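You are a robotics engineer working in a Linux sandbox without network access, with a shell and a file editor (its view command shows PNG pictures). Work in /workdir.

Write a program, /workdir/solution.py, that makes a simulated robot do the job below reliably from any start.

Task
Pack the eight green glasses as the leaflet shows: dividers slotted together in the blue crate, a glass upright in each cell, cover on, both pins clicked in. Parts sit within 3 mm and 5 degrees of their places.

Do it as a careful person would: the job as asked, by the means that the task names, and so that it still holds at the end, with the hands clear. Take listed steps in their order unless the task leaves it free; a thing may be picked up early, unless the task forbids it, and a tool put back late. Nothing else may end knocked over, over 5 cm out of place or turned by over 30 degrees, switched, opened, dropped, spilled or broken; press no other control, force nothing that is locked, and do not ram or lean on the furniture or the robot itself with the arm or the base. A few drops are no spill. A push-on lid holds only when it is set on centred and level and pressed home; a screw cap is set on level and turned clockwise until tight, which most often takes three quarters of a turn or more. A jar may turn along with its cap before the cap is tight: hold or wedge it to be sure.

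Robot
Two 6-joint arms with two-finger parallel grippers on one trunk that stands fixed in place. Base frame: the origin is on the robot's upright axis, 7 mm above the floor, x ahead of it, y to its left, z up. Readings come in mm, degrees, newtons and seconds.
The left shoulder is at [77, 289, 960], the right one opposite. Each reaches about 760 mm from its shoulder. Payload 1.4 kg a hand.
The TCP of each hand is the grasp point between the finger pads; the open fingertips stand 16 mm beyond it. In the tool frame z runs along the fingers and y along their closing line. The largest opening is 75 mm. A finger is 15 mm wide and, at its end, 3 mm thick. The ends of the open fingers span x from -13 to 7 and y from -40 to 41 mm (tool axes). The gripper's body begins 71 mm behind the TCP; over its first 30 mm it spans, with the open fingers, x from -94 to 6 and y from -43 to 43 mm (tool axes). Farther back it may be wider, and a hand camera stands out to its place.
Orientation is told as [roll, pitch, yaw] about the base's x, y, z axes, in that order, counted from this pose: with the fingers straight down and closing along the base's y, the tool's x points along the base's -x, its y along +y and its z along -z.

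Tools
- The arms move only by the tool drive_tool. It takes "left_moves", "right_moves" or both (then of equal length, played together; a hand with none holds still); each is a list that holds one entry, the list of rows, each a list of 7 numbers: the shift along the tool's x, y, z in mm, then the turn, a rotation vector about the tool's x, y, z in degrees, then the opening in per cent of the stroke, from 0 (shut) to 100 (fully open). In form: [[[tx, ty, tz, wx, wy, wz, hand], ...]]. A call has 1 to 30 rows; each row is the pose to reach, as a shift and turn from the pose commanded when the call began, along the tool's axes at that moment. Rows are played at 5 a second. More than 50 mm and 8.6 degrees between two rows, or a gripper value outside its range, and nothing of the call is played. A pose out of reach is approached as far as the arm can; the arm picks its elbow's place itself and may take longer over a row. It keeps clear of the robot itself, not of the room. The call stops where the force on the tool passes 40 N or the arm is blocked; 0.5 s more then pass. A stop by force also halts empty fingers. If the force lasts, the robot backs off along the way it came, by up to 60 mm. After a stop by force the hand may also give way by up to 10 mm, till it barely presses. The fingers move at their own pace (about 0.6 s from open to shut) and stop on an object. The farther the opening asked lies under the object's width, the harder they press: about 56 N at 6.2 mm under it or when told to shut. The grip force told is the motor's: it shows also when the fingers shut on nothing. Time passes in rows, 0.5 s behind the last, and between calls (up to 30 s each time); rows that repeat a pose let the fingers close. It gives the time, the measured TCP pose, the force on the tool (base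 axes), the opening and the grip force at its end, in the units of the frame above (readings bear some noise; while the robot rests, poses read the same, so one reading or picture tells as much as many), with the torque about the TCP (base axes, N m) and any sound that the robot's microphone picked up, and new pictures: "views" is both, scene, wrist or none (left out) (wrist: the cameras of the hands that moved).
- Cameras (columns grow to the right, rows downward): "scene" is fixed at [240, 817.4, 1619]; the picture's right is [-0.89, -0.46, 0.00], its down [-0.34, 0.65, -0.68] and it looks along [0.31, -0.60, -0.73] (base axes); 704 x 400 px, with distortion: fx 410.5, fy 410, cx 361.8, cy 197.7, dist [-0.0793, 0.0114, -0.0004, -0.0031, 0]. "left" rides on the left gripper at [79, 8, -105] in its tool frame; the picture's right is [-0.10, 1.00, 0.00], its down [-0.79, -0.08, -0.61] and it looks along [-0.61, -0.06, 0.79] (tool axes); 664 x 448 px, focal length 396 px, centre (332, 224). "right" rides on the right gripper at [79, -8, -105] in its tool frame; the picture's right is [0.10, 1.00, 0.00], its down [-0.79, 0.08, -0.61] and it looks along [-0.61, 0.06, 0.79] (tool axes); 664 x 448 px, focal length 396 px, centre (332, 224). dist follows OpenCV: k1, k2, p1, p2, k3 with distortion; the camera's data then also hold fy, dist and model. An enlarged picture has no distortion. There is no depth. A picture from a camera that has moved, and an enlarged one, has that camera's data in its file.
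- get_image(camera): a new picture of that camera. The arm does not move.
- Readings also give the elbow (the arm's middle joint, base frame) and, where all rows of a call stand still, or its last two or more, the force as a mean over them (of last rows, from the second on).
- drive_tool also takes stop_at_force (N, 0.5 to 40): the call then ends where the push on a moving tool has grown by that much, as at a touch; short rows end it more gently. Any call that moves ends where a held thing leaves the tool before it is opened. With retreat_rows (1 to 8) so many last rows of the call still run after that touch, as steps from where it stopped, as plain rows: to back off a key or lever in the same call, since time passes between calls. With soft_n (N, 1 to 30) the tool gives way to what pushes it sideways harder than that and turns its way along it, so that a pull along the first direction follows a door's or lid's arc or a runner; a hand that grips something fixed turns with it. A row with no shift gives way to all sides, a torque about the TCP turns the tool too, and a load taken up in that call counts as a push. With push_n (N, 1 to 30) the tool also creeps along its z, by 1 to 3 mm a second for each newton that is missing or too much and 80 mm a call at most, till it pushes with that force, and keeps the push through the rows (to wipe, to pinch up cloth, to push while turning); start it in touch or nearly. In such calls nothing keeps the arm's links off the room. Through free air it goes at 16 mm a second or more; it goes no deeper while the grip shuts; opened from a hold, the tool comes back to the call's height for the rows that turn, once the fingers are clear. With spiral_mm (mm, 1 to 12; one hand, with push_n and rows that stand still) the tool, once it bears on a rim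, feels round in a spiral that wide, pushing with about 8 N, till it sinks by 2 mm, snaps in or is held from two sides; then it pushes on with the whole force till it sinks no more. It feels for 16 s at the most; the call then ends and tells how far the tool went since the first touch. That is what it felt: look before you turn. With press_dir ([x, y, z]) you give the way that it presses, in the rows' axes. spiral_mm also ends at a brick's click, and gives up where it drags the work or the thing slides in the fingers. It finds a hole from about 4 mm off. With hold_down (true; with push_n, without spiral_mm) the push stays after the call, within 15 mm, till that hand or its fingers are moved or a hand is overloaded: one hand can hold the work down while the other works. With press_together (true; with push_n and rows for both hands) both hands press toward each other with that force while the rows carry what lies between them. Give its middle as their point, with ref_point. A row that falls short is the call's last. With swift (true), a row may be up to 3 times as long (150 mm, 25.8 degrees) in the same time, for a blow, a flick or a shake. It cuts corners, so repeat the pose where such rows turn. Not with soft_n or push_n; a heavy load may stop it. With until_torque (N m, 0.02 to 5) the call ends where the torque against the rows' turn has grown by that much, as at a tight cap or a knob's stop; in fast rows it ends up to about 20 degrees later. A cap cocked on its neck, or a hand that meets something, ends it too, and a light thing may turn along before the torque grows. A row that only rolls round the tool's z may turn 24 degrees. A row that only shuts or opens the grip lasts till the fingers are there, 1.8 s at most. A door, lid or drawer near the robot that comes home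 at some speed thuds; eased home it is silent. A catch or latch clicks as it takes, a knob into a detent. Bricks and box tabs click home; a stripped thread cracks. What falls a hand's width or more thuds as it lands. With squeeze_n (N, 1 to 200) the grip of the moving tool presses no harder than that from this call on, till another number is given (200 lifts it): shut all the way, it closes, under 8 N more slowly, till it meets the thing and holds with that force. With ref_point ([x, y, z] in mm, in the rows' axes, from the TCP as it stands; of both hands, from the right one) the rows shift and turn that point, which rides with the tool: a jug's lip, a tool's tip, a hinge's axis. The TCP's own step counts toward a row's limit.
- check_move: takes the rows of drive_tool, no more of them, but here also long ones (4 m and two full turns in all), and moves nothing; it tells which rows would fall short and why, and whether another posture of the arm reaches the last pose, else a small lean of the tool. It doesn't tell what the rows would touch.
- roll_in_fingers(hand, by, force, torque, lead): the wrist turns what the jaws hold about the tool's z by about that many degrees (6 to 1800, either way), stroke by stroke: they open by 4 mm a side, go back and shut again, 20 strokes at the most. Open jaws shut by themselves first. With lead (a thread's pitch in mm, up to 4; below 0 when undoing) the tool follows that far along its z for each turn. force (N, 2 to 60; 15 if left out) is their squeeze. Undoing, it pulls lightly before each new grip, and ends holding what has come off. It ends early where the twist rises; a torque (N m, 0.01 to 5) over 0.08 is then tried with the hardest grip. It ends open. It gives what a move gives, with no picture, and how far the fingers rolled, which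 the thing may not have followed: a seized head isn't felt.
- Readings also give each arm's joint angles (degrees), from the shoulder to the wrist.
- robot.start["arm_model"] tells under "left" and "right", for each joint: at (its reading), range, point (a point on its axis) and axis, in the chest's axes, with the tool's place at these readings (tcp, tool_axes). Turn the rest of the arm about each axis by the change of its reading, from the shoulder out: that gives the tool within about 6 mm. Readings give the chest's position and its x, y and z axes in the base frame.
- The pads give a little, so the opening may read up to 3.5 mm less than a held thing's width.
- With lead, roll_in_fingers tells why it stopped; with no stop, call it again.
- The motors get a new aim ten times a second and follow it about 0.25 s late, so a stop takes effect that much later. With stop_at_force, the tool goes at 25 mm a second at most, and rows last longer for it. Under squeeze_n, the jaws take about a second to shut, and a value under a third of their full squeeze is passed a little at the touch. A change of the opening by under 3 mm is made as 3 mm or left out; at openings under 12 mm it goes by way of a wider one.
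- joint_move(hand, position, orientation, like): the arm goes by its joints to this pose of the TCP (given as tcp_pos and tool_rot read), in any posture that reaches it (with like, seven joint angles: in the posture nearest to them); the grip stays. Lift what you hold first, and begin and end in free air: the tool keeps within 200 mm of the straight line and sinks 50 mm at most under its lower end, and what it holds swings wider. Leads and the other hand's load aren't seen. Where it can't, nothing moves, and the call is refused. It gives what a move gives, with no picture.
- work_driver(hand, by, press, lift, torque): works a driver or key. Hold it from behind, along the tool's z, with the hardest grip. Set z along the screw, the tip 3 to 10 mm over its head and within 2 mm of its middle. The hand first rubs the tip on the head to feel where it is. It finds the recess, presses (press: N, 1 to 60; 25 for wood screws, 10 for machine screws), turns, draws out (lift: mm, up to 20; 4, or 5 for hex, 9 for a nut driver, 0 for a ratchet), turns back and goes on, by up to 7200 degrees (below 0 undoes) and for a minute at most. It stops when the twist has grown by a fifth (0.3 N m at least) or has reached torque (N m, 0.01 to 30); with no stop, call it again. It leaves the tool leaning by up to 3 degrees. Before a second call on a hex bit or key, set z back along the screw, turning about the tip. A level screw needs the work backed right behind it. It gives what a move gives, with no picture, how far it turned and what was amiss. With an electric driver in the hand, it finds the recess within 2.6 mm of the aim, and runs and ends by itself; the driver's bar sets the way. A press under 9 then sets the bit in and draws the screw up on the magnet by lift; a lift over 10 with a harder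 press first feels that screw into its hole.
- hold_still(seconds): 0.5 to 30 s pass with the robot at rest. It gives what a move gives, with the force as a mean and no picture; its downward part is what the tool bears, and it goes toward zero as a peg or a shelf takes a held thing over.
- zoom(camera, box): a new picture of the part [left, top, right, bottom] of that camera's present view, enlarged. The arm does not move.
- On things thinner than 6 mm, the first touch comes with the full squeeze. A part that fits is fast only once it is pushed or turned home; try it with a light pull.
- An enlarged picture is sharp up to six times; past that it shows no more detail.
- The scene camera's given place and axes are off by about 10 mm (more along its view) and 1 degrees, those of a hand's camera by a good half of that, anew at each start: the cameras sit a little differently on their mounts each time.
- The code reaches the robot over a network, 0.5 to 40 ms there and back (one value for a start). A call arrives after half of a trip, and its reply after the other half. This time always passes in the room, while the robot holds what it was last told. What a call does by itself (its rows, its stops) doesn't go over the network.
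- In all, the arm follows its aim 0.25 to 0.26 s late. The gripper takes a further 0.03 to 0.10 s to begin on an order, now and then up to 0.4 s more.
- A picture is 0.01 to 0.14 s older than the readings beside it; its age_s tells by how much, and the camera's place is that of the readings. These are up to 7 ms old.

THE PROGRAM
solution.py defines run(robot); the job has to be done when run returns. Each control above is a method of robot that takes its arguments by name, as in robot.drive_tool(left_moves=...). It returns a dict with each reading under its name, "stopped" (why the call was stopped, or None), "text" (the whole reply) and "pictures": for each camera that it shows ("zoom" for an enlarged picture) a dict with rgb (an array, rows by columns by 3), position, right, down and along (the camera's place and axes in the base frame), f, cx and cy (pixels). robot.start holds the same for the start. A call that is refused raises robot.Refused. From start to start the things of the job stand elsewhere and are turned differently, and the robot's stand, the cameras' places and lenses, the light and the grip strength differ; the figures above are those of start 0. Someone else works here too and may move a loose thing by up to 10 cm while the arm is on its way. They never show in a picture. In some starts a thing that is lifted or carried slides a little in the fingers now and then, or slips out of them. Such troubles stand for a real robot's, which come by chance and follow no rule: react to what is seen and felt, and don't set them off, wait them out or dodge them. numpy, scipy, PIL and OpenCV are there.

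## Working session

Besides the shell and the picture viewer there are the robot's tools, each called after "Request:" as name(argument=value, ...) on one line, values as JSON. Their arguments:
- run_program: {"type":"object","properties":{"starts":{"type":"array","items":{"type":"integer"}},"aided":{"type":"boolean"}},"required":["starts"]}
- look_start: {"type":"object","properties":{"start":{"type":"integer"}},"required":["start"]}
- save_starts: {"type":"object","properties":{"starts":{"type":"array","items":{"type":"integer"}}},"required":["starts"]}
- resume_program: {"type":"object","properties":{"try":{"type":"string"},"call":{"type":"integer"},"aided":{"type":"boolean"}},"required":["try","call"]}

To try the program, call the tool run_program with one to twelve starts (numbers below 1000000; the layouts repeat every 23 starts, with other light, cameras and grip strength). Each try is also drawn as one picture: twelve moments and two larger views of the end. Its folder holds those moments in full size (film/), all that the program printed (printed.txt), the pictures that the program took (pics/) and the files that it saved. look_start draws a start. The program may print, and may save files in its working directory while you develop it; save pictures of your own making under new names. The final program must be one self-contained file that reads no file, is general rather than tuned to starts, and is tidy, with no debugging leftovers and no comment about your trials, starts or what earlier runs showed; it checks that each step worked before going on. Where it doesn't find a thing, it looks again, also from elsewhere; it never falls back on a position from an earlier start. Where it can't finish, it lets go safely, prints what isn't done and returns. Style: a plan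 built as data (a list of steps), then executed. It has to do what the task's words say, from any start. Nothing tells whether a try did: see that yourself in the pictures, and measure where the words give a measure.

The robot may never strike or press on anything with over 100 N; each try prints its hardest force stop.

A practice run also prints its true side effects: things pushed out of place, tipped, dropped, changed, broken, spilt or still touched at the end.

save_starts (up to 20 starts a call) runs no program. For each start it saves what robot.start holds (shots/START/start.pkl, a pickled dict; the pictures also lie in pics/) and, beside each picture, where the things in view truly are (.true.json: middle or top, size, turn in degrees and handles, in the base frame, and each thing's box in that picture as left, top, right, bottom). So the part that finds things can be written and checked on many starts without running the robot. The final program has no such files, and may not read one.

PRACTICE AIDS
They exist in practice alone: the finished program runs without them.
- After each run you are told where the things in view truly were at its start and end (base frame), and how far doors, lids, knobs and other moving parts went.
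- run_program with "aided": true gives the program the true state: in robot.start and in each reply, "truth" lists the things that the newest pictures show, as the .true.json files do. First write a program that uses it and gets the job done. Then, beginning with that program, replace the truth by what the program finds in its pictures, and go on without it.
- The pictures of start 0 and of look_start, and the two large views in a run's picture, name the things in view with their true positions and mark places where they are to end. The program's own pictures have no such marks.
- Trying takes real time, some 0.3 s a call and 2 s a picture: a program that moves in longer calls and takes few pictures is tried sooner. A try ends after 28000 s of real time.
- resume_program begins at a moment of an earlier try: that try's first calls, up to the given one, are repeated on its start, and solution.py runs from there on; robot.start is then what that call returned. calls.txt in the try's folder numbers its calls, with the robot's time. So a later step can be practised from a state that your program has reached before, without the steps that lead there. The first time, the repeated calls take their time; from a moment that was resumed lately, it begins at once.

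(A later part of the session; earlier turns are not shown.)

View /workdir/view/a.png

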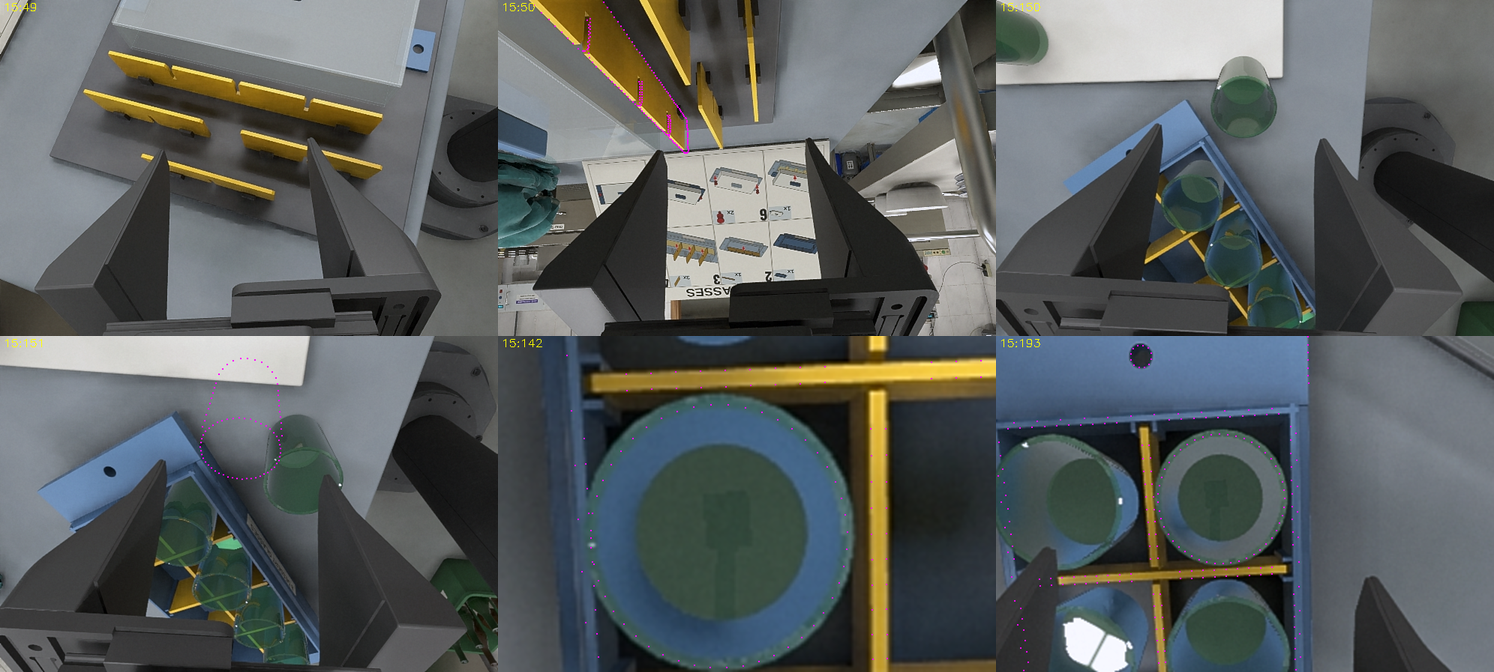

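```bash
cd /workdir && wc -l src/*.py && cat src/_head.py src/a_kin.py src/b_shapes.py src/b_things.py
```

```text
    14 src/_head.py
   131 src/a_kin.py
   296 src/b_shapes.py
   145 src/b_things.py
   174 src/c_vision.py
   222 src/d_arm.py
   229 src/e_find.py
   249 src/f_bench.py
   171 src/g_choose.py
   218 src/h_scene.py
   302 src/i_hands.py
    42 src/j_run.py
  2193 total
"""Packs eight glasses: dividers into the crate, a glass into each cell, cover on, both pins in."""
import contextlib
import copy
import itertools
import math
from collections import namedtuple
from dataclasses import dataclass
from functools import lru_cache

import cv2
import numpy as np
from scipy import ndimage
from scipy.optimize import linear_sum_assignment
from scipy.spatial.transform import Rotation

# ---------------------------------------------------------------- geometry

UP = np.array([0.0, 0.0, 1.0])
FINGERS_DOWN = np.diag([-1.0, 1.0, -1.0])


def unit(v):
    v = np.asarray(v, float)
    return v / (np.linalg.norm(v, axis=-1, keepdims=True) + 1e-12)


def turn(vector):
    """Rotation matrix of a rotation vector in degrees."""
    return cv2.Rodrigues(np.radians(np.asarray(vector, float)))[0]


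def turn_of(matrix):
    """Rotation vector in degrees of a rotation matrix."""
    return Rotation.from_matrix(matrix[:3, :3]).as_rotvec(degrees=True)


def pose(place=(0, 0, 0), axes=None):
    frame = np.eye(4)
    frame[:3, 3] = place
    if axes is not None:
        frame[:3, :3] = axes
    return frame


def shift(x=0.0, y=0.0, z=0.0):
    return pose((x, y, z))


def spin(x=0.0, y=0.0, z=0.0):
    return pose(axes=turn((x, y, z)))


def inverse(frame):
    return pose(-frame[:3, :3].T @ frame[:3, 3], frame[:3, :3].T)


def apply(frame, points):
    return np.asarray(points, float) @ frame[:3, :3].T + frame[:3, 3]


def wrap(angle, period=360.0):
    return (angle + period / 2) % period - period / 2


def heading(frame):
    return math.degrees(math.atan2(frame[1, 0], frame[0, 0]))


def tilt(frame):
    return math.degrees(math.acos(np.clip(frame[2, 2], -1, 1)))


def levelled(frame):
    return pose(frame[:3, 3]) @ spin(z=heading(frame))


def facing(frame, other):
    """The frame, or its twin half a turn round, whichever points the other's way."""
    return frame if frame[:3, 0] @ other[:3, 0] >= 0 else frame * [-1, -1, 1, 1]


def axes_of(rpy):
    return Rotation.from_euler('xyz', rpy, degrees=True).as_matrix() @ FINGERS_DOWN


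def rpy_of(frame):
    return Rotation.from_matrix(frame[:3, :3] @ FINGERS_DOWN).as_euler('xyz', degrees=True)


# ---------------------------------------------------------------- kinematics
# Joints, in degrees: bearing, shoulder, elbow, wrist pitch, wrist yaw, roll.

HANDS = ('left', 'right')
ARM_FOOT = {'left': np.array([60.0, 300.0, 960.0]), 'right': np.array([60.0, -300.0, 960.0])}
SHOULDER, UPPER_ARM, FOREARM, WRIST, TOOL_SIDE, TOOL_LENGTH = 20.0, 264.0, 252.24, 74.0, 44.0, 166.3
ELBOW_BEND = 13.76
JOINT_LOW = np.array([-148.0, -88.0, 2.0, -88.0, -88.0, -118.0])
JOINT_HIGH = np.array([148.0, 118.0, 175.0, 88.0, 88.0, 118.0])


def chain(hand, q):
    """Tool pose, a point on each joint's axis and the axes themselves."""
    a, s, e, p, w, r = np.radians(q)
    out = np.array([math.cos(a), math.sin(a), 0.0])
    side = np.array([-out[1], out[0], 0.0])

    def link(angle):
        return out * math.sin(angle) + UP * math.cos(angle)

    shoulder = ARM_FOOT[hand] + SHOULDER * out
    elbow = shoulder + UPPER_ARM * link(s)
    wrist = elbow + FOREARM * link(s + e - math.radians(ELBOW_BEND))
    along, across = link(s + e + p), link(s + e + p + math.pi / 2)
    palm = wrist + WRIST * along
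    z = along * math.cos(w) - side * math.sin(w)
    y = side * math.cos(w) + along * math.sin(w)
    x, y = across * math.cos(r) + y * math.sin(r), y * math.cos(r) - across * math.sin(r)
    tool = pose(palm + TOOL_SIDE * x + TOOL_LENGTH * z, np.array([x, y, z]).T)
    return (tool, np.array([ARM_FOOT[hand], shoulder, elbow, wrist, palm, palm]),
            np.array([UP, side, side, side, across, z]))


def forward(hand, q):
    return chain(hand, q)[0]


def backward(hand, tools, offsets=np.zeros(6)):
    """Joints for one or many tool poses, and the room (degrees) left to the nearest limit."""
    x, y, z, place = (tools[..., :3, k] for k in range(4))
    palm = place - TOOL_SIDE * x - TOOL_LENGTH * z - ARM_FOOT[hand]
    a = np.arctan2(palm[..., 1], palm[..., 0])
    c, s = np.cos(a), np.sin(a)
    pitch = np.arctan2(z[..., 0] * c + z[..., 1] * s, z[..., 2]) % (2 * np.pi)
    w = np.arcsin(np.clip(z[..., 0] * s - z[..., 1] * c, -1, 1))
    r = np.arctan2(x[..., 1] * c - x[..., 0] * s, y[..., 1] * c - y[..., 0] * s)
    out = np.hypot(palm[..., 0], palm[..., 1]) - SHOULDER - WRIST * np.sin(pitch)
    high = palm[..., 2] - WRIST * np.cos(pitch)
    cosine = (out ** 2 + high ** 2 - UPPER_ARM ** 2 - FOREARM ** 2) / (2 * UPPER_ARM * FOREARM)
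    bend = np.arccos(np.clip(cosine, -1, 1))
    shoulder = np.arctan2(out, high) - np.arctan2(FOREARM * np.sin(bend), UPPER_ARM + FOREARM * np.cos(bend))
    elbow = bend + math.radians(ELBOW_BEND)
    q = np.degrees(np.stack([a, shoulder, elbow, pitch - shoulder - elbow, w, r], -1)) - offsets
    room = np.minimum(q - JOINT_LOW, JOINT_HIGH - q).min(-1)
    stretch = np.where(cosine < 1, np.degrees(bend), (1 - cosine) * 100) - offsets[2] - 12.0
    return q, np.minimum(room, stretch)

# ---------------------------------------------------------------- shapes
# A shape tells which of its edges an eye sees. An edge sample is a point, the edge's direction,
# the side on which its cue is the stronger, and that cue.

Edges = namedtuple('Edges', 'points along side cue')
ANY, BRIGHT, DARK, YELLOW, RED, GREEN, RIM = range(7)
CUE_WEIGHTS = np.array([[0, 0, 0, 0], [0.58, 0.58, 0.58, 0], [-0.75, -0.55, -0.2, 0], [0.4, 0.3, -0.7, 0],
                        [0, -0.7, -0.7, 0], [0, 0, 0, 1], [0, 0, 0, 1]], np.float32)


def join(groups):
    return Edges(*(np.concatenate(column) for column in zip(*groups)))


def keep(edges, chosen):
    return Edges(*(column[chosen] for column in edges))


def line(start, end, side, cue, step=4.5):
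    start, end = np.array(start, float), np.array(end, float)
    count = max(1, round(np.linalg.norm(end - start) / step))
    points = start + np.outer((np.arange(count) + 0.5) / count, end - start)
    return Edges(points, np.tile(unit(end - start), (count, 1)), np.tile(side, (count, 1)), np.full(count, cue))


def circle(centre, radius, sign, cue, count):
    angle = (np.arange(count) + 0.5) * 2 * np.pi / count
    out = np.stack([np.cos(angle), np.sin(angle), 0 * angle], 1)
    return Edges(centre + radius * out, np.cross(UP, out), sign * out, np.full(count, cue))


def mirrored(edges, *axes):
    for axis in axes:
        flip = 1 - 2 * np.eye(3)[axis]
        edges = join([edges, Edges(edges.points * flip, edges.along * flip, edges.side * flip, edges.cue)])
    return edges


def box(length, width, low, high):
    return (-length, -width, low), (length, width, high)


def corners(low, high):
    return np.array(list(itertools.product(*zip(low, high))), float)


def unhidden(edges, eye, blocks):
    """The edge samples whose line of sight passes through none of the boxes."""
    sight = unit(eye - edges.points)[:, None] + 1e-9
    near = (blocks[:, 0] + 0.05 - edges.points[:, None]) / sight
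    far = (blocks[:, 1] - 0.05 - edges.points[:, None]) / sight
    enter, leave = np.minimum(near, far).max(-1), np.maximum(near, far).min(-1)
    return keep(edges, ~(leave > np.maximum(enter, 0) + 0.1).any(1))


def paired(*blocks):
    """Boxes (low, high) and their twins half a turn round."""
    blocks = np.array(blocks, float)
    return np.sort(np.concatenate([blocks, blocks * [-1, -1, 1]]), axis=1)


def placed(shape, frame):
    """The shape as it lies at this frame."""
    def edges_seen(eye):
        edges = shape(apply(inverse(frame), eye))
        return Edges(apply(frame, edges.points), edges.along @ frame[:3, :3].T, edges.side @ frame[:3, :3].T, edges.cue)
    return edges_seen


def together(shapes):
    return lambda eye: join([shape(eye) for shape in shapes])


def rounded(shape, radius):
    """The silhouette of the shape grown by this radius."""
    def edges_seen(eye):
        edges = shape(eye)
        inward = unit(np.cross(edges.along, eye - edges.points))
        inward *= np.sign((inward * edges.side).sum(1, keepdims=True))
        return edges._replace(points=edges.points - radius * inward, side=inward)
    return edges_seen


class Boxy:
    """Straight edges, hidden by the part's own boxes."""

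    def __init__(self, edges, blocks):
        self.edges, self.blocks = edges, blocks

    def __call__(self, eye):
        return unhidden(self.edges, eye, self.blocks)


class Plate:
    """The silhouette of an anticlockwise (x, z) outline with some thickness along y."""

    def __init__(self, outline, half, cue):
        points = np.array([(x, 0.0, z) for x, z in outline])
        ahead = np.roll(points, -1, 0)
        normals = unit(np.cross([0, 1, 0], ahead - points))
        thick = np.array([0.0, half, 0.0])
        groups, faces = [], []
        for start, end, normal, before in zip(points, ahead, normals, np.roll(normals, 1, 0)):
            step = 4.0 if abs(normal[2]) > 0.9 else 2.0
            for side in (thick, -thick):
                groups.append(line(start + side, end + side, -normal - unit(side), cue, step))
                faces += [(normal, unit(side))] * len(groups[-1].cue)
            if np.cross(normal, before)[1] > 0:
                in_slot = abs(start[0]) < points[:, 0].max() - 5  # there the plate's own shade lies behind
                groups.append(line(start - thick * 0.6, start + thick * 0.6, -normal - before,
                                   BRIGHT if in_slot else cue, 0.42))
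                faces += [(normal, before)] * len(groups[-1].cue)
        self.edges, self.faces = join(groups), np.array(faces)

    def __call__(self, eye):
        facing = np.einsum('nkj,nj->nk', self.faces, eye - self.edges.points)
        return keep(self.edges, facing.prod(1) < 0)


def limbs(low, high, eye, cue, step):
    """The two contour lines of a cone between the (z, radius) pairs."""
    slope = (high[1] - low[1]) / (high[0] - low[0])
    cosine = (low[1] + slope * (eye[2] - low[0])) / (math.hypot(eye[0], eye[1]) + 1e-9)
    found = []
    for sign in (1, -1) if abs(cosine) < 1 else ():
        angle = math.atan2(eye[1], eye[0]) + sign * math.acos(cosine)
        out = np.array([math.cos(angle), math.sin(angle), 0.0])
        found.append(line(out * low[1] + UP * low[0], out * high[1] + UP * high[0], -out, cue, step))
    return found


class Turned:
    """The silhouette of an opaque body with a (z, radius) profile."""

    def __init__(self, profile, cue):
        self.profile, self.cue = np.array(profile, float), cue
        self.rings = join([circle(UP * z, r, -1, cue, int(r * 4)) for z, r in profile])
        self.levels = np.arange(profile[0][0], profile[-1][0] + 0.01, 0.5)
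        self.radii = np.interp(self.levels, *self.profile.T)

    def __call__(self, eye):
        groups = [self.rings]
        for low, high in zip(self.profile[:-1], self.profile[1:]):
            groups += limbs(low, high, eye, self.cue, 1.5) if high[0] - low[0] > 1 else []
        edges = join(groups)
        depths = np.array([0.7, 1.5, 2.5, 4, 6, 8, 11, 14, 18, 22, 27, 32, 38])
        passed = edges.points[:, None] + unit(eye - edges.points)[:, None] * np.r_[depths, -depths][:, None]
        inside = np.hypot(passed[..., 0], passed[..., 1]) < np.interp(passed[..., 2], *self.profile.T, 0, 0) - 0.08
        return keep(edges, ~inside.any(1))


# The crate's frame is at the middle of its underside, x along its length.
CRATE_LENGTH, CRATE_BODY, CRATE_WIDTH = 165.5, 135.5, 67.3
INNER_LENGTH, INNER_WIDTH, LIP = 126.4, 58.4, 2.2
FLOOR, FLANGE_LOW, LEDGE, CRATE_TOP = 4.0, 24.2, 36.0, 46.0
HOLE = 152.4


def crate_shapes():
    flange = mirrored(join([
        line((CRATE_LENGTH, 0, LEDGE), (CRATE_LENGTH, CRATE_WIDTH - 2, LEDGE), UP, ANY),
        line((CRATE_BODY + 2, CRATE_WIDTH, LEDGE), (CRATE_LENGTH - 2, CRATE_WIDTH, LEDGE), UP, ANY, 3),
        line((CRATE_LENGTH, 0, FLANGE_LOW), (CRATE_LENGTH, CRATE_WIDTH - 2, FLANGE_LOW), UP, ANY, 8),
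        line((CRATE_BODY + 2, CRATE_WIDTH, FLANGE_LOW), (CRATE_LENGTH - 2, CRATE_WIDTH, FLANGE_LOW), UP, ANY, 6),
        line((CRATE_LENGTH, CRATE_WIDTH, FLANGE_LOW + 2), (CRATE_LENGTH, CRATE_WIDTH, LEDGE - 2), UP, ANY)]), 0, 1)
    holes = mirrored(circle(np.array([HOLE, 0, LEDGE]), 4.25, 1, BRIGHT, 12), 0)
    lip = mirrored(join([
        line((INNER_LENGTH, 8, CRATE_TOP), (INNER_LENGTH, INNER_WIDTH - 2, CRATE_TOP), (1, 0, 0), BRIGHT, 5),
        line((8, INNER_WIDTH, CRATE_TOP), (56, INNER_WIDTH, CRATE_TOP), (0, 1, 0), BRIGHT, 5),
        line((72, INNER_WIDTH, CRATE_TOP), (124, INNER_WIDTH, CRATE_TOP), (0, 1, 0), BRIGHT, 5),
        line((INNER_LENGTH + LIP, 0, CRATE_TOP), (INNER_LENGTH + LIP, 56, CRATE_TOP), (-1, 0, 0), BRIGHT, 10),
        line((0, INNER_WIDTH + LIP, CRATE_TOP), (124, INNER_WIDTH + LIP, CRATE_TOP), (0, -1, 0), BRIGHT, 10)]), 0, 1)
    floor = mirrored(join([
        line((INNER_LENGTH, 10, FLOOR), (INNER_LENGTH, INNER_WIDTH - 6, FLOOR), (-1, 0, 0), BRIGHT, 7),
        line((10, INNER_WIDTH, FLOOR), (54, INNER_WIDTH, FLOOR), (0, -1, 0), BRIGHT, 7),
        line((74, INNER_WIDTH, FLOOR), (120, INNER_WIDTH, FLOOR), (0, -1, 0), BRIGHT, 7)]), 0, 1)
    walls = paired(((INNER_LENGTH, -CRATE_WIDTH, FLANGE_LOW), (CRATE_LENGTH, CRATE_WIDTH, LEDGE)),
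                   ((INNER_LENGTH, -CRATE_WIDTH, 0), (CRATE_BODY, CRATE_WIDTH, LEDGE)),
                   ((-CRATE_BODY, INNER_WIDTH, 0), (CRATE_BODY, CRATE_WIDTH, LEDGE)),
                   ((INNER_LENGTH, -INNER_WIDTH - LIP, 0), (INNER_LENGTH + LIP, INNER_WIDTH + LIP, CRATE_TOP)),
                   ((-INNER_LENGTH - LIP, INNER_WIDTH, 0), (INNER_LENGTH + LIP, INNER_WIDTH + LIP, CRATE_TOP)))
    return (Boxy(join([flange, holes, lip, floor]), walls), Boxy(join([flange, holes, lip]), walls),
            Boxy(keep(flange, abs(flange.points[:, 1]) > 26), np.r_[walls, paired(((-134, -66, 0), (134, 66, 77)))]))


EMPTY_CRATE, CRATE_RIM, CRATE_FLANGES = crate_shapes()

# The other parts' frames are also at the middle of their undersides; the pin's is at its tip.
BOARD = 8.0
LONG_HALF, SHORT_HALF, DIVIDER_HEIGHT, PITCH = 126.0, 58.0, 40.0, 64.0
COVER_LENGTH, COVER_WIDTH, COVER_HEIGHT, TAB, TAB_WIDTH = 134.1, 66.2, 41.0, 4.3, 21.8
HANDLE_LENGTH, HANDLE_TOP = 35.0, 65.0
HOLDER_SIZE, HOLDER_HOLE = (40.4, 10.4, 17.0), 30.0
GLASS_HEIGHT, GLASS_RADIUS = 66.0, 24.5
PIN_PROFILE = [(0, 2.75), (1.9, 3.95), (16.3, 3.95), (16.31, 9.5), (20, 9.5), (22.9, 7.95), (34.3, 7.95),
               (38.6, 10.55), (41.5, 10.55), (42.4, 9.8)]
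PIN_SHAFT, PIN_LENGTH = 16.3, 42.4


def divider_shape(half, slots, slots_up):
    edge = [(half, 36), (half - 2, 40)]
    for x in slots:
        edge += [(x + 3.8, 40), (x + 1.8, 36), (x + 1.8, 19.5), (x - 1.8, 19.5), (x - 1.8, 36), (x - 3.8, 40)]
    outline = [(2 - half, 0), (half - 2, 0), (half, 2)] + edge + [(2 - half, 40), (-half, 36), (-half, 2)]
    if slots_up:
        return Plate(outline, 1.5, YELLOW)
    creases = mirrored(line((half, -0.9, 38), (half, 0.9, 38), (-1, 0, 1), BRIGHT, 0.42), 0)
    return together([Plate([(-x, DIVIDER_HEIGHT - z) for x, z in outline], 1.5, YELLOW),
                     lambda eye: keep(creases, creases.points[:, 0] * eye[0] > half ** 2)])


def divider_top(half):
    """The lit upper face, which is what shows of a divider in the crate."""
    edges = mirrored(line((8, 1.5, DIVIDER_HEIGHT), (half - 6, 1.5, DIVIDER_HEIGHT), (0, -1, 0), BRIGHT, 5), 0, 1)
    edges = keep(edges, abs(edges.points[:, 0] % PITCH - PITCH / 2) < 26)
    return lambda eye: edges


def cover_shape():
    top = mirrored(join([line((0, 64.9, 39.4), (132, 64.9, 39.4), (0, -1, 0), BRIGHT),
                         line((132.8, 0, 39.4), (132.8, 64, 39.4), (-1, 0, 0), BRIGHT)]), 0, 1)
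    tabs = mirrored(join([line((165.2, 0, TAB), (165.2, TAB_WIDTH - 1, TAB), UP, ANY, 3),
                          line((COVER_LENGTH + 2, TAB_WIDTH, TAB), (164, TAB_WIDTH, TAB), UP, ANY)]), 0, 1)
    holes = mirrored(circle(np.array([HOLE, 0, TAB]), 5.05, 1, BRIGHT, 16), 0)
    blocks = np.array([box(HANDLE_LENGTH, 7, COVER_HEIGHT, HANDLE_TOP), box(COVER_LENGTH, COVER_WIDTH, 0, 40)])
    return together([rounded(Boxy(top, blocks[:1]), 1.3), Boxy(join([tabs, holes]), blocks),
                     rounded(Plate([(-32, 44), (32, 44), (32, 62), (-32, 62)], 4, DARK), 2.9)])


def holder_shape():
    length, width, height = HOLDER_SIZE
    top = mirrored(join([line((0, width, height), (length - 2, width, height), UP, ANY),
                         line((length, 0, height), (length, width - 1, height), UP, ANY)]), 0, 1)
    edges = join([top, mirrored(circle(np.array([HOLDER_HOLE, 0, height]), 4.5, 1, BRIGHT, 16), 0)])
    return lambda eye: edges


GLASS_PATCH = Turned([(0, 20.2), (GLASS_HEIGHT, 23.7)], GREEN)
GLASS_RIM = circle(UP * GLASS_HEIGHT, 23.3, 1, RIM, 48)
GLASS_FLOOR, GLASS_FOOT = circle(UP * 10.5, 19.6, -1, GREEN, 28), circle(UP * 0, 21.8, -1, ANY, 28)


def glass_shape(eye):
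    """The rim, the floor as far as it shows through the mouth, and the contour; from aside, the green patch."""
    if eye[2] - GLASS_HEIGHT < 0.3 * math.hypot(eye[0], eye[1]):
        return GLASS_PATCH(eye)
    through = GLASS_FLOOR.points + (eye - GLASS_FLOOR.points) * (GLASS_HEIGHT - 10.5) / max(eye[2] - 10.5, 1)
    outer = ((GLASS_FOOT.points - eye) * GLASS_FOOT.side).sum(1) > 0.06 * eye[2]
    return join([GLASS_RIM, keep(GLASS_FLOOR, np.hypot(through[:, 0], through[:, 1]) < 20),
                 keep(GLASS_FOOT, outer == (eye[2] > 0))] + limbs((4, 22), (58, 24.3), eye, ANY, 6))


# One finger's outline in the tool frame, y counted outward from its pad.
FINGER_FRONT = np.array([(4.6, 0, 15.3), (4.6, 2.9, 16), (7.0, 5.5, -10.4), (7.7, 6.7, -17.4), (10.7, 16.8, -49.7),
                         (11.4, 19.6, -56.5), (12.4, 19.4, -67)])
FINGER_BACK = np.array([(4.6, 0, 15.3), (-4.6, 0, 15.3), (-10.2, 0, 11.1), (-21.8, 0, -3.7), (-43.5, 0, -37.7),
                        (-62, 0, -63)])
STROKE = 75.0


def finger_edges(width):
    groups = [line(a, b, (0, 1, 1), BRIGHT, 0.5 if k == 0 else 1.5)
              for k, (a, b) in enumerate(zip(FINGER_FRONT[:4], FINGER_FRONT[1:5]))]
    groups += [line(a, b, (-1, -1, 1), BRIGHT, 1.5) for a, b in zip(FINGER_BACK[:4], FINGER_BACK[1:5])]
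    edges = join(groups)
    return mirrored(edges._replace(points=edges.points + [0, width / 2, 0]), 1)


def gripper_hulls(width):
    """Convex pieces of the gripper that its own camera sees."""
    pieces = [np.r_[FINGER_FRONT[:4], FINGER_BACK[:4]], np.r_[FINGER_FRONT[3:], FINGER_BACK[3:], [(12.4, 0, -67)]]]
    hulls = [(piece + [0, width / 2, 0]) * [1, sign, 1] for piece in pieces for sign in (1, -1)]
    return hulls + [corners((-20, width / 2 - 36, -80), (12.6, width / 2 + 19, -67.5)),
                    corners((-20, -35, -85), (13.4, 44, -77))]


def hand_balls():
    """The shut hand as balls (x, y, z, radius) in the tool frame, and how each moves as the hand opens."""
    balls, spread = [], []
    for z in (15, 10, 4, -4, -12, -22, -35, -50, -65):
        front, thick = (np.interp(-z, -FINGER_FRONT[1:, 2], FINGER_FRONT[1:, k]) for k in (0, 1))
        back = np.interp(-z, -FINGER_BACK[1:, 2], FINGER_BACK[1:, 0])
        for x, y, sign in itertools.product((front, (2 * front + back) / 3, back), (0, thick), (1, -1)):
            balls.append((x, sign * y, z, 0))
            spread.append((0, sign / 2, 0, 0))
    return np.r_[balls, HAND_BODY], np.r_[spread, 0 * HAND_BODY]


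HAND_BODY = np.array([(x, y, -82, 15) for x in (-82, -42, 0) for y in (-32, 0, 32)]
                     + [(92, 0, -120, 26), (50, 0, -135, 15), (-44, 0, -125, 32), (-44, 0, -166, 36)], float)
SHUT_HAND, HAND_SPREAD = hand_balls()


def gripper_balls(widths):
    return SHUT_HAND + np.multiply.outer(widths, HAND_SPREAD)

# ---------------------------------------------------------------- kinds of things

SPARE = 7.0  # how much wider than the thing the fingers open where room is short


def grips(places, leans):
    """Tool poses on a thing: at these (x, z) places, closing along its y and leaning camera-down about that line."""
    return np.array([shift(x, 0, z) @ spin(y=-lean) @ pose(axes=FINGERS_DOWN) for x, z in places for lean in leans])


def bite(tools, depth):
    """The same grips, drawn back till the fingertips reach `depth` under each place."""
    lowest = (tools[:, 2, :3] @ FINGER_BACK.T).min(1)
    return np.array([tool @ shift(z=(depth + low) / -tool[2, 2]) for tool, low in zip(tools, lowest)])


def ring(levels, count=8):
    return np.concatenate([circle(UP * z, radius, 1, ANY, count).points for z, radius in levels])


def lattice(low, high, step=34.0):
    return np.array(list(itertools.product(*(np.linspace(a, b, 1 + math.ceil((b - a) / step))
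                                             for a, b in zip(low, high)))))


@dataclass(eq=False)
class Kind:
    """What a sort of thing looks like, how much room it takes and how it is handled."""
    name: str
    count: int
    shape: object
    bulk: list
    colour: str
    grips: object = ()
    widths: object = 0.0  # between the fingers, for each grip
    qualms: object = 0.0  # how much worse than the best each grip is
    weight: float = 0.0
    entry: float = 0.0  # how far over its seat it meets the seat's rim
    lift: float = 0.0  # how far it goes straight up and down
    aside: float = 0.0  # how far from its plane a camera has to be to see it well
    play: tuple = (2.5, 2.5, 1, 0.7, 0.7, 0.7)  # how it can be shifted and turned in its seat
    round: bool = False
    seated: object = None  # what shows of it in its seat, where that is not all of it
    opaque: object = None  # the corners of what can't be seen through, where that is not all of it

    def __post_init__(self):
        self.hull = np.concatenate([ring([(low[2], high[0]), (high[2], high[0])], 12) if self.round
                                    else lattice(low, high) for low, high in self.bulk])
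        self.opaque = self.hull if self.opaque is None else self.opaque
        self.seated = self.seated or self.shape
        self.middle = (self.hull.min(0) + self.hull.max(0)) / 2
        self.twins = np.array([spin(z=angle) for angle in range(0, 360, 10 if self.round else 180)])
        self.holds = self.twins[:, None] @ np.reshape(self.grips, (-1, 4, 4))
        self.widths, self.qualms = (np.broadcast_to(values, len(self.grips)) for values in (self.widths, self.qualms))

    def centred(self, frame):
        """What shows of a thing that is turned like this frame, as a shape about its middle."""
        return placed(GLASS_PATCH if self is GLASS and tilt(frame) > 35 else self.shape, pose(-self.middle))


def divider(name, count, half, slots, slots_up, offsets):
    places = [(x, DIVIDER_HEIGHT - 8) for x in offsets]
    deep, shallow = (bite(grips(places, range(-30, 41, 5)), depth) for depth in (14, 8))
    tools = np.r_[deep, shallow]
    qualms = 0.2 * (tools[:, 0, 3] / 30) ** 2 + np.repeat([0, 0.7], len(deep))
    return Kind(name, count, divider_shape(half, slots, slots_up), [box(half, 1.5, 0, DIVIDER_HEIGHT)], 'yellow', tools,
                widths=3, qualms=qualms, weight=half / 300, entry=CRATE_TOP - FLOOR, lift=66, aside=64,
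                play=(0.3, 0.6, 3, 0.1, 2, 0.4), seated=divider_top(half))


def glass_grips():
    """The grips, their width and their qualms. The last ones are for a glass that has fallen over."""
    usual = grips([(0, GLASS_HEIGHT - 8)], range(-55, 66, 5))
    others = np.r_[grips([(0, 20), (0, 46)], (75, 90, 105, -75, -90, -105)), grips([(0, 12)], (130, 150, -130))]
    return np.r_[usual, others] @ shift(1.5, 0, -3.5), [48.5] * len(usual) + list(44.5 + others[:, 2, 3] / 13), \
        [0] * len(usual) + [2] * len(others)


def pin_grips():
    """The grips, their widths and their qualms. The last ones free a pin that lies hemmed in."""
    across = (75, 90, 105, -75, -90, -105)
    groups = [(grips([(0, 29)], (15, 30, 40, 46, 50, 55, 60, 125, -45, -50, -55, -125, *across)), 21, 0),
              (grips([(0, 29)], (0, -15)), 21, 0.8),  # the head hides the tip from the camera
              (grips([(0, 19), (0, 39)], across), 20.5, 1.5), (grips([(0, 7)], across), 7.9, 2),
              ([shift(z=PIN_LENGTH / 2) @ spin(x=way) for way in (90, -90)], PIN_LENGTH, 2)]
    tools, widths, qualms = zip(*((tool @ shift(1, 0, -9.5), *rest) for tools, *rest in groups for tool in tools))
    return np.array(tools), widths, qualms


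LONG = divider('long divider', 1, LONG_HALF, (PITCH, 0, -PITCH), True, (-38, -28, 26, 36))
SHORT = divider('short divider', 3, SHORT_HALF, (0,), False, (-36, -28, -20))
GLASS = Kind('glass', 8, glass_shape, [box(GLASS_RADIUS, GLASS_RADIUS, 0, GLASS_HEIGHT)], 'green', *glass_grips(),
             weight=1.6, entry=CRATE_TOP - FLOOR, lift=85, play=(4, 4, 0.2, 0.2, 0.2, 0.01), round=True,
             seated=lambda eye: GLASS_RIM)
COVER = Kind('cover', 1, cover_shape(),
             [box(COVER_LENGTH, COVER_WIDTH, 0, COVER_HEIGHT), box(CRATE_LENGTH, TAB_WIDTH, 0, TAB),
              box(HANDLE_LENGTH, 7, COVER_HEIGHT, HANDLE_TOP)], 'blue',
             bite(grips([(0, HANDLE_TOP - 10)], range(-30, 46, 5)), 9),
             widths=14, weight=2.0, entry=CRATE_TOP - LEDGE, lift=55, play=(3, 3, 3, 2, 2, 1),
             opaque=corners(*box(HANDLE_LENGTH, 7, COVER_HEIGHT, HANDLE_TOP)))
PIN = Kind('pin', 2, Turned(PIN_PROFILE, RED), [box(10.5, 10.5, PIN_SHAFT, PIN_LENGTH), box(4, 4, 0, PIN_SHAFT)],
           'red', *pin_grips(), weight=0.1, entry=PIN_SHAFT, lift=62, round=True, seated=Turned(PIN_PROFILE[3:], RED))
PIN_HEAD = Kind('pin', 0, PIN.shape, PIN.bulk, 'red', grips([(0, PIN_LENGTH)], range(-35, 56, 5)) @ shift(z=-16),
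                widths=-SPARE, lift=30, round=True)
CRATE = Kind('crate', 1, EMPTY_CRATE, [box(CRATE_BODY, CRATE_WIDTH, 0, FLOOR), *EMPTY_CRATE.blocks], 'blue',
             shift(y=(INNER_WIDTH + CRATE_WIDTH) / 2) @ bite(grips([(-40, 38), (24, 38)], range(-20, 41, 10)), 24),
             widths=10.5, weight=4.4, lift=25)
HOLDER = Kind('pin holder', 1, holder_shape(), [box(*HOLDER_SIZE[:2], 0, HOLDER_SIZE[2])], 'white')
SEATS = {  # where the parts go, in the crate's frame
    LONG: [shift(z=FLOOR)],
    SHORT: [shift(k * PITCH, 0, FLOOR) @ spin(z=90) for k in (-1, 0, 1)],
    GLASS: [shift(x, y, FLOOR) for x in (-96, -32, 32, 96) for y in (-30, 30)],
    COVER: [shift(z=LEDGE)],
    PIN: [shift(x, 0, LEDGE + TAB - PIN_SHAFT) for x in (-HOLE, HOLE)],
}


class Thing:
    def __init__(self, kind, frame):
        if kind.round:
            frame = frame @ spin(z=math.degrees(math.atan2(frame[2, 1], frame[2, 0])))  # its y is level
        self.kind, self.frame = kind, frame
        self.seat = None  # its pose in the crate's frame, once it is there
        self.leeway = 2.2  # how far it may be seen off its seat before it is put in anew
        self.clicked = False

    @property
    def middle(self):
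        return apply(self.frame, self.kind.middle)

    @property
    def hull(self):
        return apply(self.frame, self.kind.hull)

    def best_side(self, place):
        """The direction from which it is best seen by an arm that stands at this place."""
        return UP + self.frame[:3, 1] * np.sign(self.frame[:3, 1] @ (place - self.middle)) * self.kind.aside / 120

    def is_in(self, seat):
        return self.seat is not None and np.allclose(self.seat[:3, 3], seat[:3, 3])

    def contains(self, point):
        size = np.maximum(self.kind.hull.max(0) - self.kind.middle, 14) * 1.1
        return (abs(apply(inverse(self.frame), point) - self.kind.middle) < size).all()
```

```bash
cd /workdir && cat src/i_hands.py src/j_run.py
```

```text
# ---------------------------------------------------------------- handling

# Where a thing is offered to its seat, one after the other: along the fingers' plane, across it, and turned.
OFFERS = [(0, 0, 0), (0, 0, 0), (-2.5, 0, 0), (2.5, 0, 0), (0, 2, 0), (0, -2, 0),
          (0, 0, 0), (0, 0, 0), (-2.5, 0, 0), (2.5, 0, 0), (-5, 0, 0), (5, 0, 0),
          (0, 0, 0), (0, 0, 0.8), (0, 0, -0.8), (-2, -2, 0), (2, 2, 0), (-8, 0, 0),
          (0, 0, 0), (2, -2, 0), (-2, 2, 0), (-4, 0, 0), (4, 0, 0), (8, 0, 0)]
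SLIDES = [shift(x, 0, z) @ spin(y=pitch) for x, z, pitch in
          [(4, 0, 0), (-4, 0, 0), (8, 0, 0), (-8, 0, 0), (0, 4, 0), (0, 8, 0), (0, -4, 0), (0, 0, 5), (0, 0, -5),
           (0, 0, 10), (0, 0, -10), (0, 4, 5), (0, 4, -5)]]


def raised(tool, height):
    return shift(z=height) @ tool


def backed_off(tool, distance):
    """The pose from which open fingers go straight down over what they are to grip."""
    return pose(distance * unit(UP - tool[2, 1] * tool[:3, 1])) @ tool


def clicked(arm):
    return 'snap' in arm.heard or 'click' in arm.heard


class Packer(Scout):
    """Takes things, carries them and puts them into their seats."""

    def __init__(self, robot):
        super().__init__(robot)
        self.chooser = Chooser(self.bench, list(self.arms.values()))

    def see_thing(self, arm, picture, thing, slack, least=0.55):
        """Updates a thing's pose from a picture; tells whether it is within `slack` mm of where it was."""
        kind = thing.kind
        if kind is CRATE or thing.seat is not None:
            return self.see_crate(arm, picture, slack, least)
        centre = pose(kind.middle)
        turns = [1.2, 1.2, 0.01] if kind.round else [0.2, 0.1, 0.4]
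        found = refit(picture, kind.centred(thing.frame), thing.frame @ centre, slack,
                      np.array([1, 1, 1, *turns]) * slack / 2, [shift(x) for x in (-9, -5, 5, 9) if slack > 4])
        if found.share < least or found.count < 30 * least:
            return False
        thing.frame = found.frame @ inverse(centre)
        return True

    def see_held(self, arm, picture):
        """Measures how the thing sits in the fingers."""
        kind = arm.held.kind
        if not arm.holding:
            raise Trouble(f'the {kind.name} has slipped out of the hand')
        shape = self.bench.crate_shape() if kind is CRATE else kind.shape
        found = refit(picture, placed(shape, arm.grasp), arm.tool, 2.5, (1.5, 0.6, 1.5, 1.8, 2, 1.8), SLIDES, 0.2)
        if found.share > 0.45 and found.count > 11:
            arm.hold = inverse(arm.tool) @ found.frame @ arm.grasp
            if found.share > 0.85:
                arm.grasp = arm.hold

    def opening(self, tool, thing, width):
        """An opening that leaves the fingers as much room outside as inside."""
        gap = gaps(self.bench.blocks([thing]), balls_at(tool[None], gripper_balls(width + SPARE)))[0]
        return width + np.clip(SPARE / 2 + gap, 5, 14)

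    def take(self, arm, thing, move):
        kind = thing.kind
        hold, width = kind.holds[move.twin, move.grip], kind.widths[move.grip]
        opening, arm.opening = self.opening(thing.frame @ hold, thing, width), STROKE
        picture = self.bench.peek(arm, backed_off(thing.frame @ hold, 55), thing.hull, kind.aside)
        if not self.see_thing(arm, picture, thing, 6):
            raise Trouble(f'the {kind.name} is not where it was')
        arm.opening = opening
        self.bench.travel(arm, backed_off(thing.frame @ hold, 45))
        arm.settle(backed_off(thing.frame @ hold, 30), (opening - width) / 6)
        arm.slide(thing.frame @ hold, 9)
        if np.linalg.norm(difference(arm.tool, thing.frame @ hold)[:3]) > 9:
            raise Trouble(f'the hand does not get down to the {kind.name}')
        self.pick_up(arm, thing, move, 2.5)

    def pick_up(self, arm, thing, move, slack):
        """Grips and lifts the thing that is between the open fingers."""
        kind = thing.kind
        hold, grip, width = kind.holds[move.twin, move.grip], kind.grips[move.grip], kind.widths[move.grip]
        if not self.see_thing(arm, arm.picture(), thing, slack, 0.3):
            raise Trouble(f'the {kind.name} is not between the fingers')
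        arm.settle(thing.frame @ hold, 1.2)
        before = arm.tool
        for squeeze in (6, 200) if kind.round else (200,):
            arm.grip(0, squeeze_n=squeeze)
            if not max(0.45 * width, width - 4.8) < arm.width < 1.04 * width + 0.9:
                raise Trouble(f'the fingers missed the {kind.name}')
        slip = difference(inverse(grip), inverse(before) @ thing.frame @ kind.twins[move.twin])
        arm.grasp = arm.hold = inverse(grip) @ nudge(slip * [1, 0, 1, 0, 1, 0])
        arm.held, thing.frame, thing.seat = thing, before @ arm.hold, None
        for part in self.bench.packed if kind is CRATE else ():
            part.seat = kind.twins[move.twin] @ part.seat
        self.bench.vacate(thing)
        arm.slide(raised(arm.tool, kind.lift), 16)
        self.see_held(arm, arm.picture())

    def regrip(self, arm, move):
        """Stands the held divider beside its rack and grips it anew: edge-on, a slide in the fingers hardly shows."""
        thing = arm.held
        grip = thing.kind.grips[move.grip]
        frames = np.array([levelled(thing.frame) @ shift(y=y) for y in (-14, 14)])
        frame = frames[gaps(self.bench.blocks([thing]), balls_at(frames @ grip, gripper_balls(12))).argmax()]
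        arm.slide(raised(arm.tool, 35))
        self.bench.travel(arm, raised(frame @ grip, thing.kind.lift + 20))
        arm.settle(raised(frame @ grip, 45), 1.5)
        arm.slide(raised(frame @ grip, 5), 6)
        arm.held, rack, thing.frame = None, thing.frame, frame
        arm.grip(12)
        arm.slide(frame @ grip)
        self.pick_up(arm, thing, move._replace(twin=0), 5)
        thing.frame = rack

    def let_go(self, arm):
        thing = arm.held
        thing.frame, arm.held = arm.tool @ arm.hold, None
        self.bench.set_crate(self.bench.crate.frame)
        arm.press(0)
        arm.grip(self.opening(arm.tool, thing, arm.width + 1.5))
        arm.slide(backed_off(arm.tool, 50), 16)

    def set_down(self, arm, frame):
        kind = arm.held.kind
        self.bench.travel(arm, raised(frame @ inverse(arm.hold), kind.lift))
        self.see_held(arm, arm.picture())
        arm.settle(raised(frame @ inverse(arm.hold), 20), 1.2, 16)
        arm.slide(raised(frame @ inverse(arm.hold), -6), 5)
        arm.press(2)
        self.let_go(arm)

    def over(self, arm, seat, height, offer=(0, 0, 0)):
        """The tool's pose when what it holds is so high over that seat."""
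        frame = self.bench.crate.frame @ shift(z=height) @ seat
        return frame @ shift(*offer[:2]) @ spin(z=offer[2]) @ inverse(arm.hold)

    def height(self, arm, seat):
        """How high the held thing is over its seat."""
        return (inverse(self.bench.crate.frame @ seat) @ arm.tool @ arm.hold)[2, 3]

    def approach(self, arm, seat):
        """Takes the held thing high over its seat, making sure of the crate on the way."""
        kind, crate = arm.held.kind, self.bench.crate
        for _ in range(2):
            picture = self.bench.peek(arm, self.over(arm, seat, kind.lift), apply(crate.frame, CRATE_POINTS))
            self.see_held(arm, picture)
            if self.see_crate(arm, picture, *((0.8, 0.25) if kind is COVER else (7, 0.55))):
                break
            self.locate_crate(self.use(HANDS[arm.hand == 'left']) if kind is COVER else arm)
            self.use(arm.hand)
        self.bench.travel(arm, self.over(arm, seat, kind.lift))
        arm.settle(self.over(arm, seat, kind.lift - 10), 2.5)

    def align(self, arm, seat, height, offer, within):
        """Sees the held thing and the crate in one picture, and brings the thing to that height over its seat."""
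        picture = arm.picture()
        self.see_held(arm, picture)
        if arm.held.kind is not COVER:
            self.see_crate(arm, picture, 2)
        arm.settle(self.over(arm, seat, height, offer), within)

    def offer(self, arm, seat, offer):
        """Lowers the held thing gently into the mouth of its seat; tells whether it went in."""
        kind = arm.held.kind
        arm.slide(self.over(arm, seat, kind.entry + 6))
        self.align(arm, seat, kind.entry + 4, offer, 0.8)
        for height in (kind.entry - 14, 10) if kind.entry > 20 else ():
            arm.slide(self.over(arm, seat, height, offer), 7)
            if self.height(arm, seat) > height + 8:
                return False
        if kind is GLASS:  # nothing guides it to the middle of its cell
            self.align(arm, seat, 0.3, (0, 0, 0), 0.5)
        else:
            arm.slide(self.over(arm, seat, -3, offer), 7)
            arm.press(4)
        return self.height(arm, seat) < {PIN: 11, COVER: 3}.get(kind, 7)

    def insert(self, arm, seat, move):
        """Offers the held thing to its seat till it goes in, lets go of it and checks how it sits."""
        thing, arm.heard, in_place = arm.held, '', False
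        for count, offer in enumerate(OFFERS):
            try:
                if count and count % 6 == 0 and thing.kind in (LONG, SHORT) and not self.bench.strays(thing.kind):
                    self.regrip(arm, move)
                if count % 3 == 0 or not in_place:
                    self.approach(arm, seat)
                if self.offer(arm, seat, offer):
                    break
                in_place = True
            except Trouble:
                in_place = False
                if not arm.holding:
                    raise
            arm.slide(raised(arm.tool, max(thing.kind.entry + 8 - self.height(arm, seat), 8)))
        else:
            raise Trouble(f'the {thing.kind.name} does not go into its seat')
        self.let_go(arm)
        thing.seat, thing.clicked = seat, clicked(arm)
        self.bench.set_crate(self.bench.crate.frame)
        self.confirm(arm, thing)

    def click_in(self, pin):
        """Presses with the shut fingertips on the head of a pin that stands in its hole, till it clicks."""
        bench = self.bench
        which, touch = self.chooser.push(pin)
        arm = self.use(HANDS[which])
        arm.opening = STROKE
        picture = bench.peek(arm, raised(pin.frame @ touch, 45), np.r_[pin.hull, apply(bench.crate.frame, CRATE_POINTS)])
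        if not self.see_crate(arm, picture, 7):
            picture = self.locate_crate(arm)
        self.confirm(arm, pin, picture)
        arm.opening, arm.heard = 0, ''
        bench.travel(arm, raised(pin.frame @ touch, 30))
        arm.slide(raised(pin.frame @ touch, 16))
        if not self.see_crate(arm, arm.picture(), 2, 0.3):
            raise Trouble('the crate is not where it was')
        arm.settle(raised(pin.frame @ touch, 13))
        arm.slide(pin.frame @ touch, 5)
        with contextlib.suppress(Trouble):  # as the pin snaps home, the hand may be stopped
            for force in range(6, 36, 4):
                arm.press(force)
                if clicked(arm) or np.hypot(*(arm.tool - pin.frame @ touch)[:2, 3]) > 9 + force / 4:
                    break
            arm.press(4)
        pin.clicked = clicked(arm)
        arm.slide(raised(arm.tool, 40))

    def carry(self, kind):
        """Brings one thing of this kind into a seat, or nearer to one."""
        bench = self.bench
        thing, seat, hand = self.chooser.next_of(kind)
        if thing.seat is None and not self.inspect(self.use(HANDS[hand]), thing):
            return
        goal = bench.crate.frame @ seat
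        move, frame = self.chooser.route(thing, goal)
        arm = self.use(HANDS[move.arm])
        if kind is COVER:  # it will veil the crate, so that is measured beforehand
            tool = raised(goal @ kind.holds[move.goal_twin, move.grip], kind.lift)
            if not self.see_crate(arm, bench.peek(arm, tool, apply(bench.crate.frame, CRATE_POINTS)), 7):
                return self.locate_crate(arm)
        self.take(arm, thing, move)
        if frame is goal:
            self.insert(arm, seat @ kind.twins[move.goal_twin])
        else:
            self.set_down(arm, frame @ kind.twins[move.goal_twin])

    def move_crate(self):
        """Moves the crate, while it is still light, to where it is easier to pack; tells whether that was needed."""
        bench = self.bench
        better = not any(thing.kind is GLASS for thing in bench.packed) and self.chooser.crate_move()
        if better:
            move, frame = better
            arm = self.use(HANDS[move.arm])
            before = bench.crate.frame
            self.locate_crate(arm)
            if np.linalg.norm(difference(before, bench.crate.frame)) < 8:
                self.take(arm, bench.crate, move)
                self.set_down(arm, frame @ CRATE.twins[move.goal_twin])
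                self.locate_crate(arm)
        return bool(better)

    def fill(self, kind):
        """One more step toward having a thing in each seat of its kind; tells whether all are seen to be there."""
        bench = self.bench
        proud = [pin for pin in bench.packed if pin.kind is PIN and not pin.clicked]
        if proud:
            self.click_in(proud[0])
        elif bench.vacant(kind):
            self.search(kind)
            if not self.move_crate():
                self.carry(kind)
        else:
            picture = self.locate_crate(self.busy)
            for thing in bench.of(kind) if kind.round else ():
                self.confirm(self.busy, thing, picture)
            return not bench.vacant(kind)
        return False

    def recover(self):
        """Frees the working hand after a mishap: what it still holds goes back to where it was taken from."""
        arm = self.busy
        if arm is None:
            return
        if not arm.holding:
            if arm.held:
                self.bench.lose(arm.held, arm.tool @ arm.hold)
                self.robot.hold_still(seconds=4)
            arm.held = None
            arm.grip(min(max(arm.width + 6, 12), STROKE))
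        if arm.tool[2, 3] < self.bench.table + 150:
            arm.slide(raised(arm.tool, 45))
        if arm.held:
            self.set_down(arm, arm.held.frame)

    def clear_hands(self):
        if self.busy and self.busy.held:
            self.recover()
        for arm in self.arms.values():
            self.rest(arm)
        return True


# ---------------------------------------------------------------- the plan
# Each step is repeated until it tells that it is done.

PLAN = [
    ('calibrate the arms', Packer.get_ready),
    ('find the parts', Packer.survey),
    ('slot the long divider into the crate', Packer.fill, LONG),
    ('slot the short dividers onto it', Packer.fill, SHORT),
    ('stand a glass in each cell', Packer.fill, GLASS),
    ('put the cover on', Packer.fill, COVER),
    ('click both pins in', Packer.fill, PIN),
    ('take the hands away', Packer.clear_hands),
]


def perform(packer, action, *arguments):
    """Tells whether the step got done."""
    mishaps = 0
    for _ in range(36):
        try:
            if mishaps:
                packer.recover()
            if action(packer, *arguments):
                return True
            mishaps = 0
        except (Trouble, packer.robot.Refused) as trouble:
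            print(trouble)
            mishaps += 1
            if mishaps == 6:
                break
    return False


def run(robot):
    packer = Packer(robot)
    for number, (_, *step) in enumerate(PLAN):
        if not perform(packer, *step):
            perform(packer, Packer.clear_hands)
            print('Not done:', '; '.join(name for name, *_ in PLAN[number:]))
            return
```

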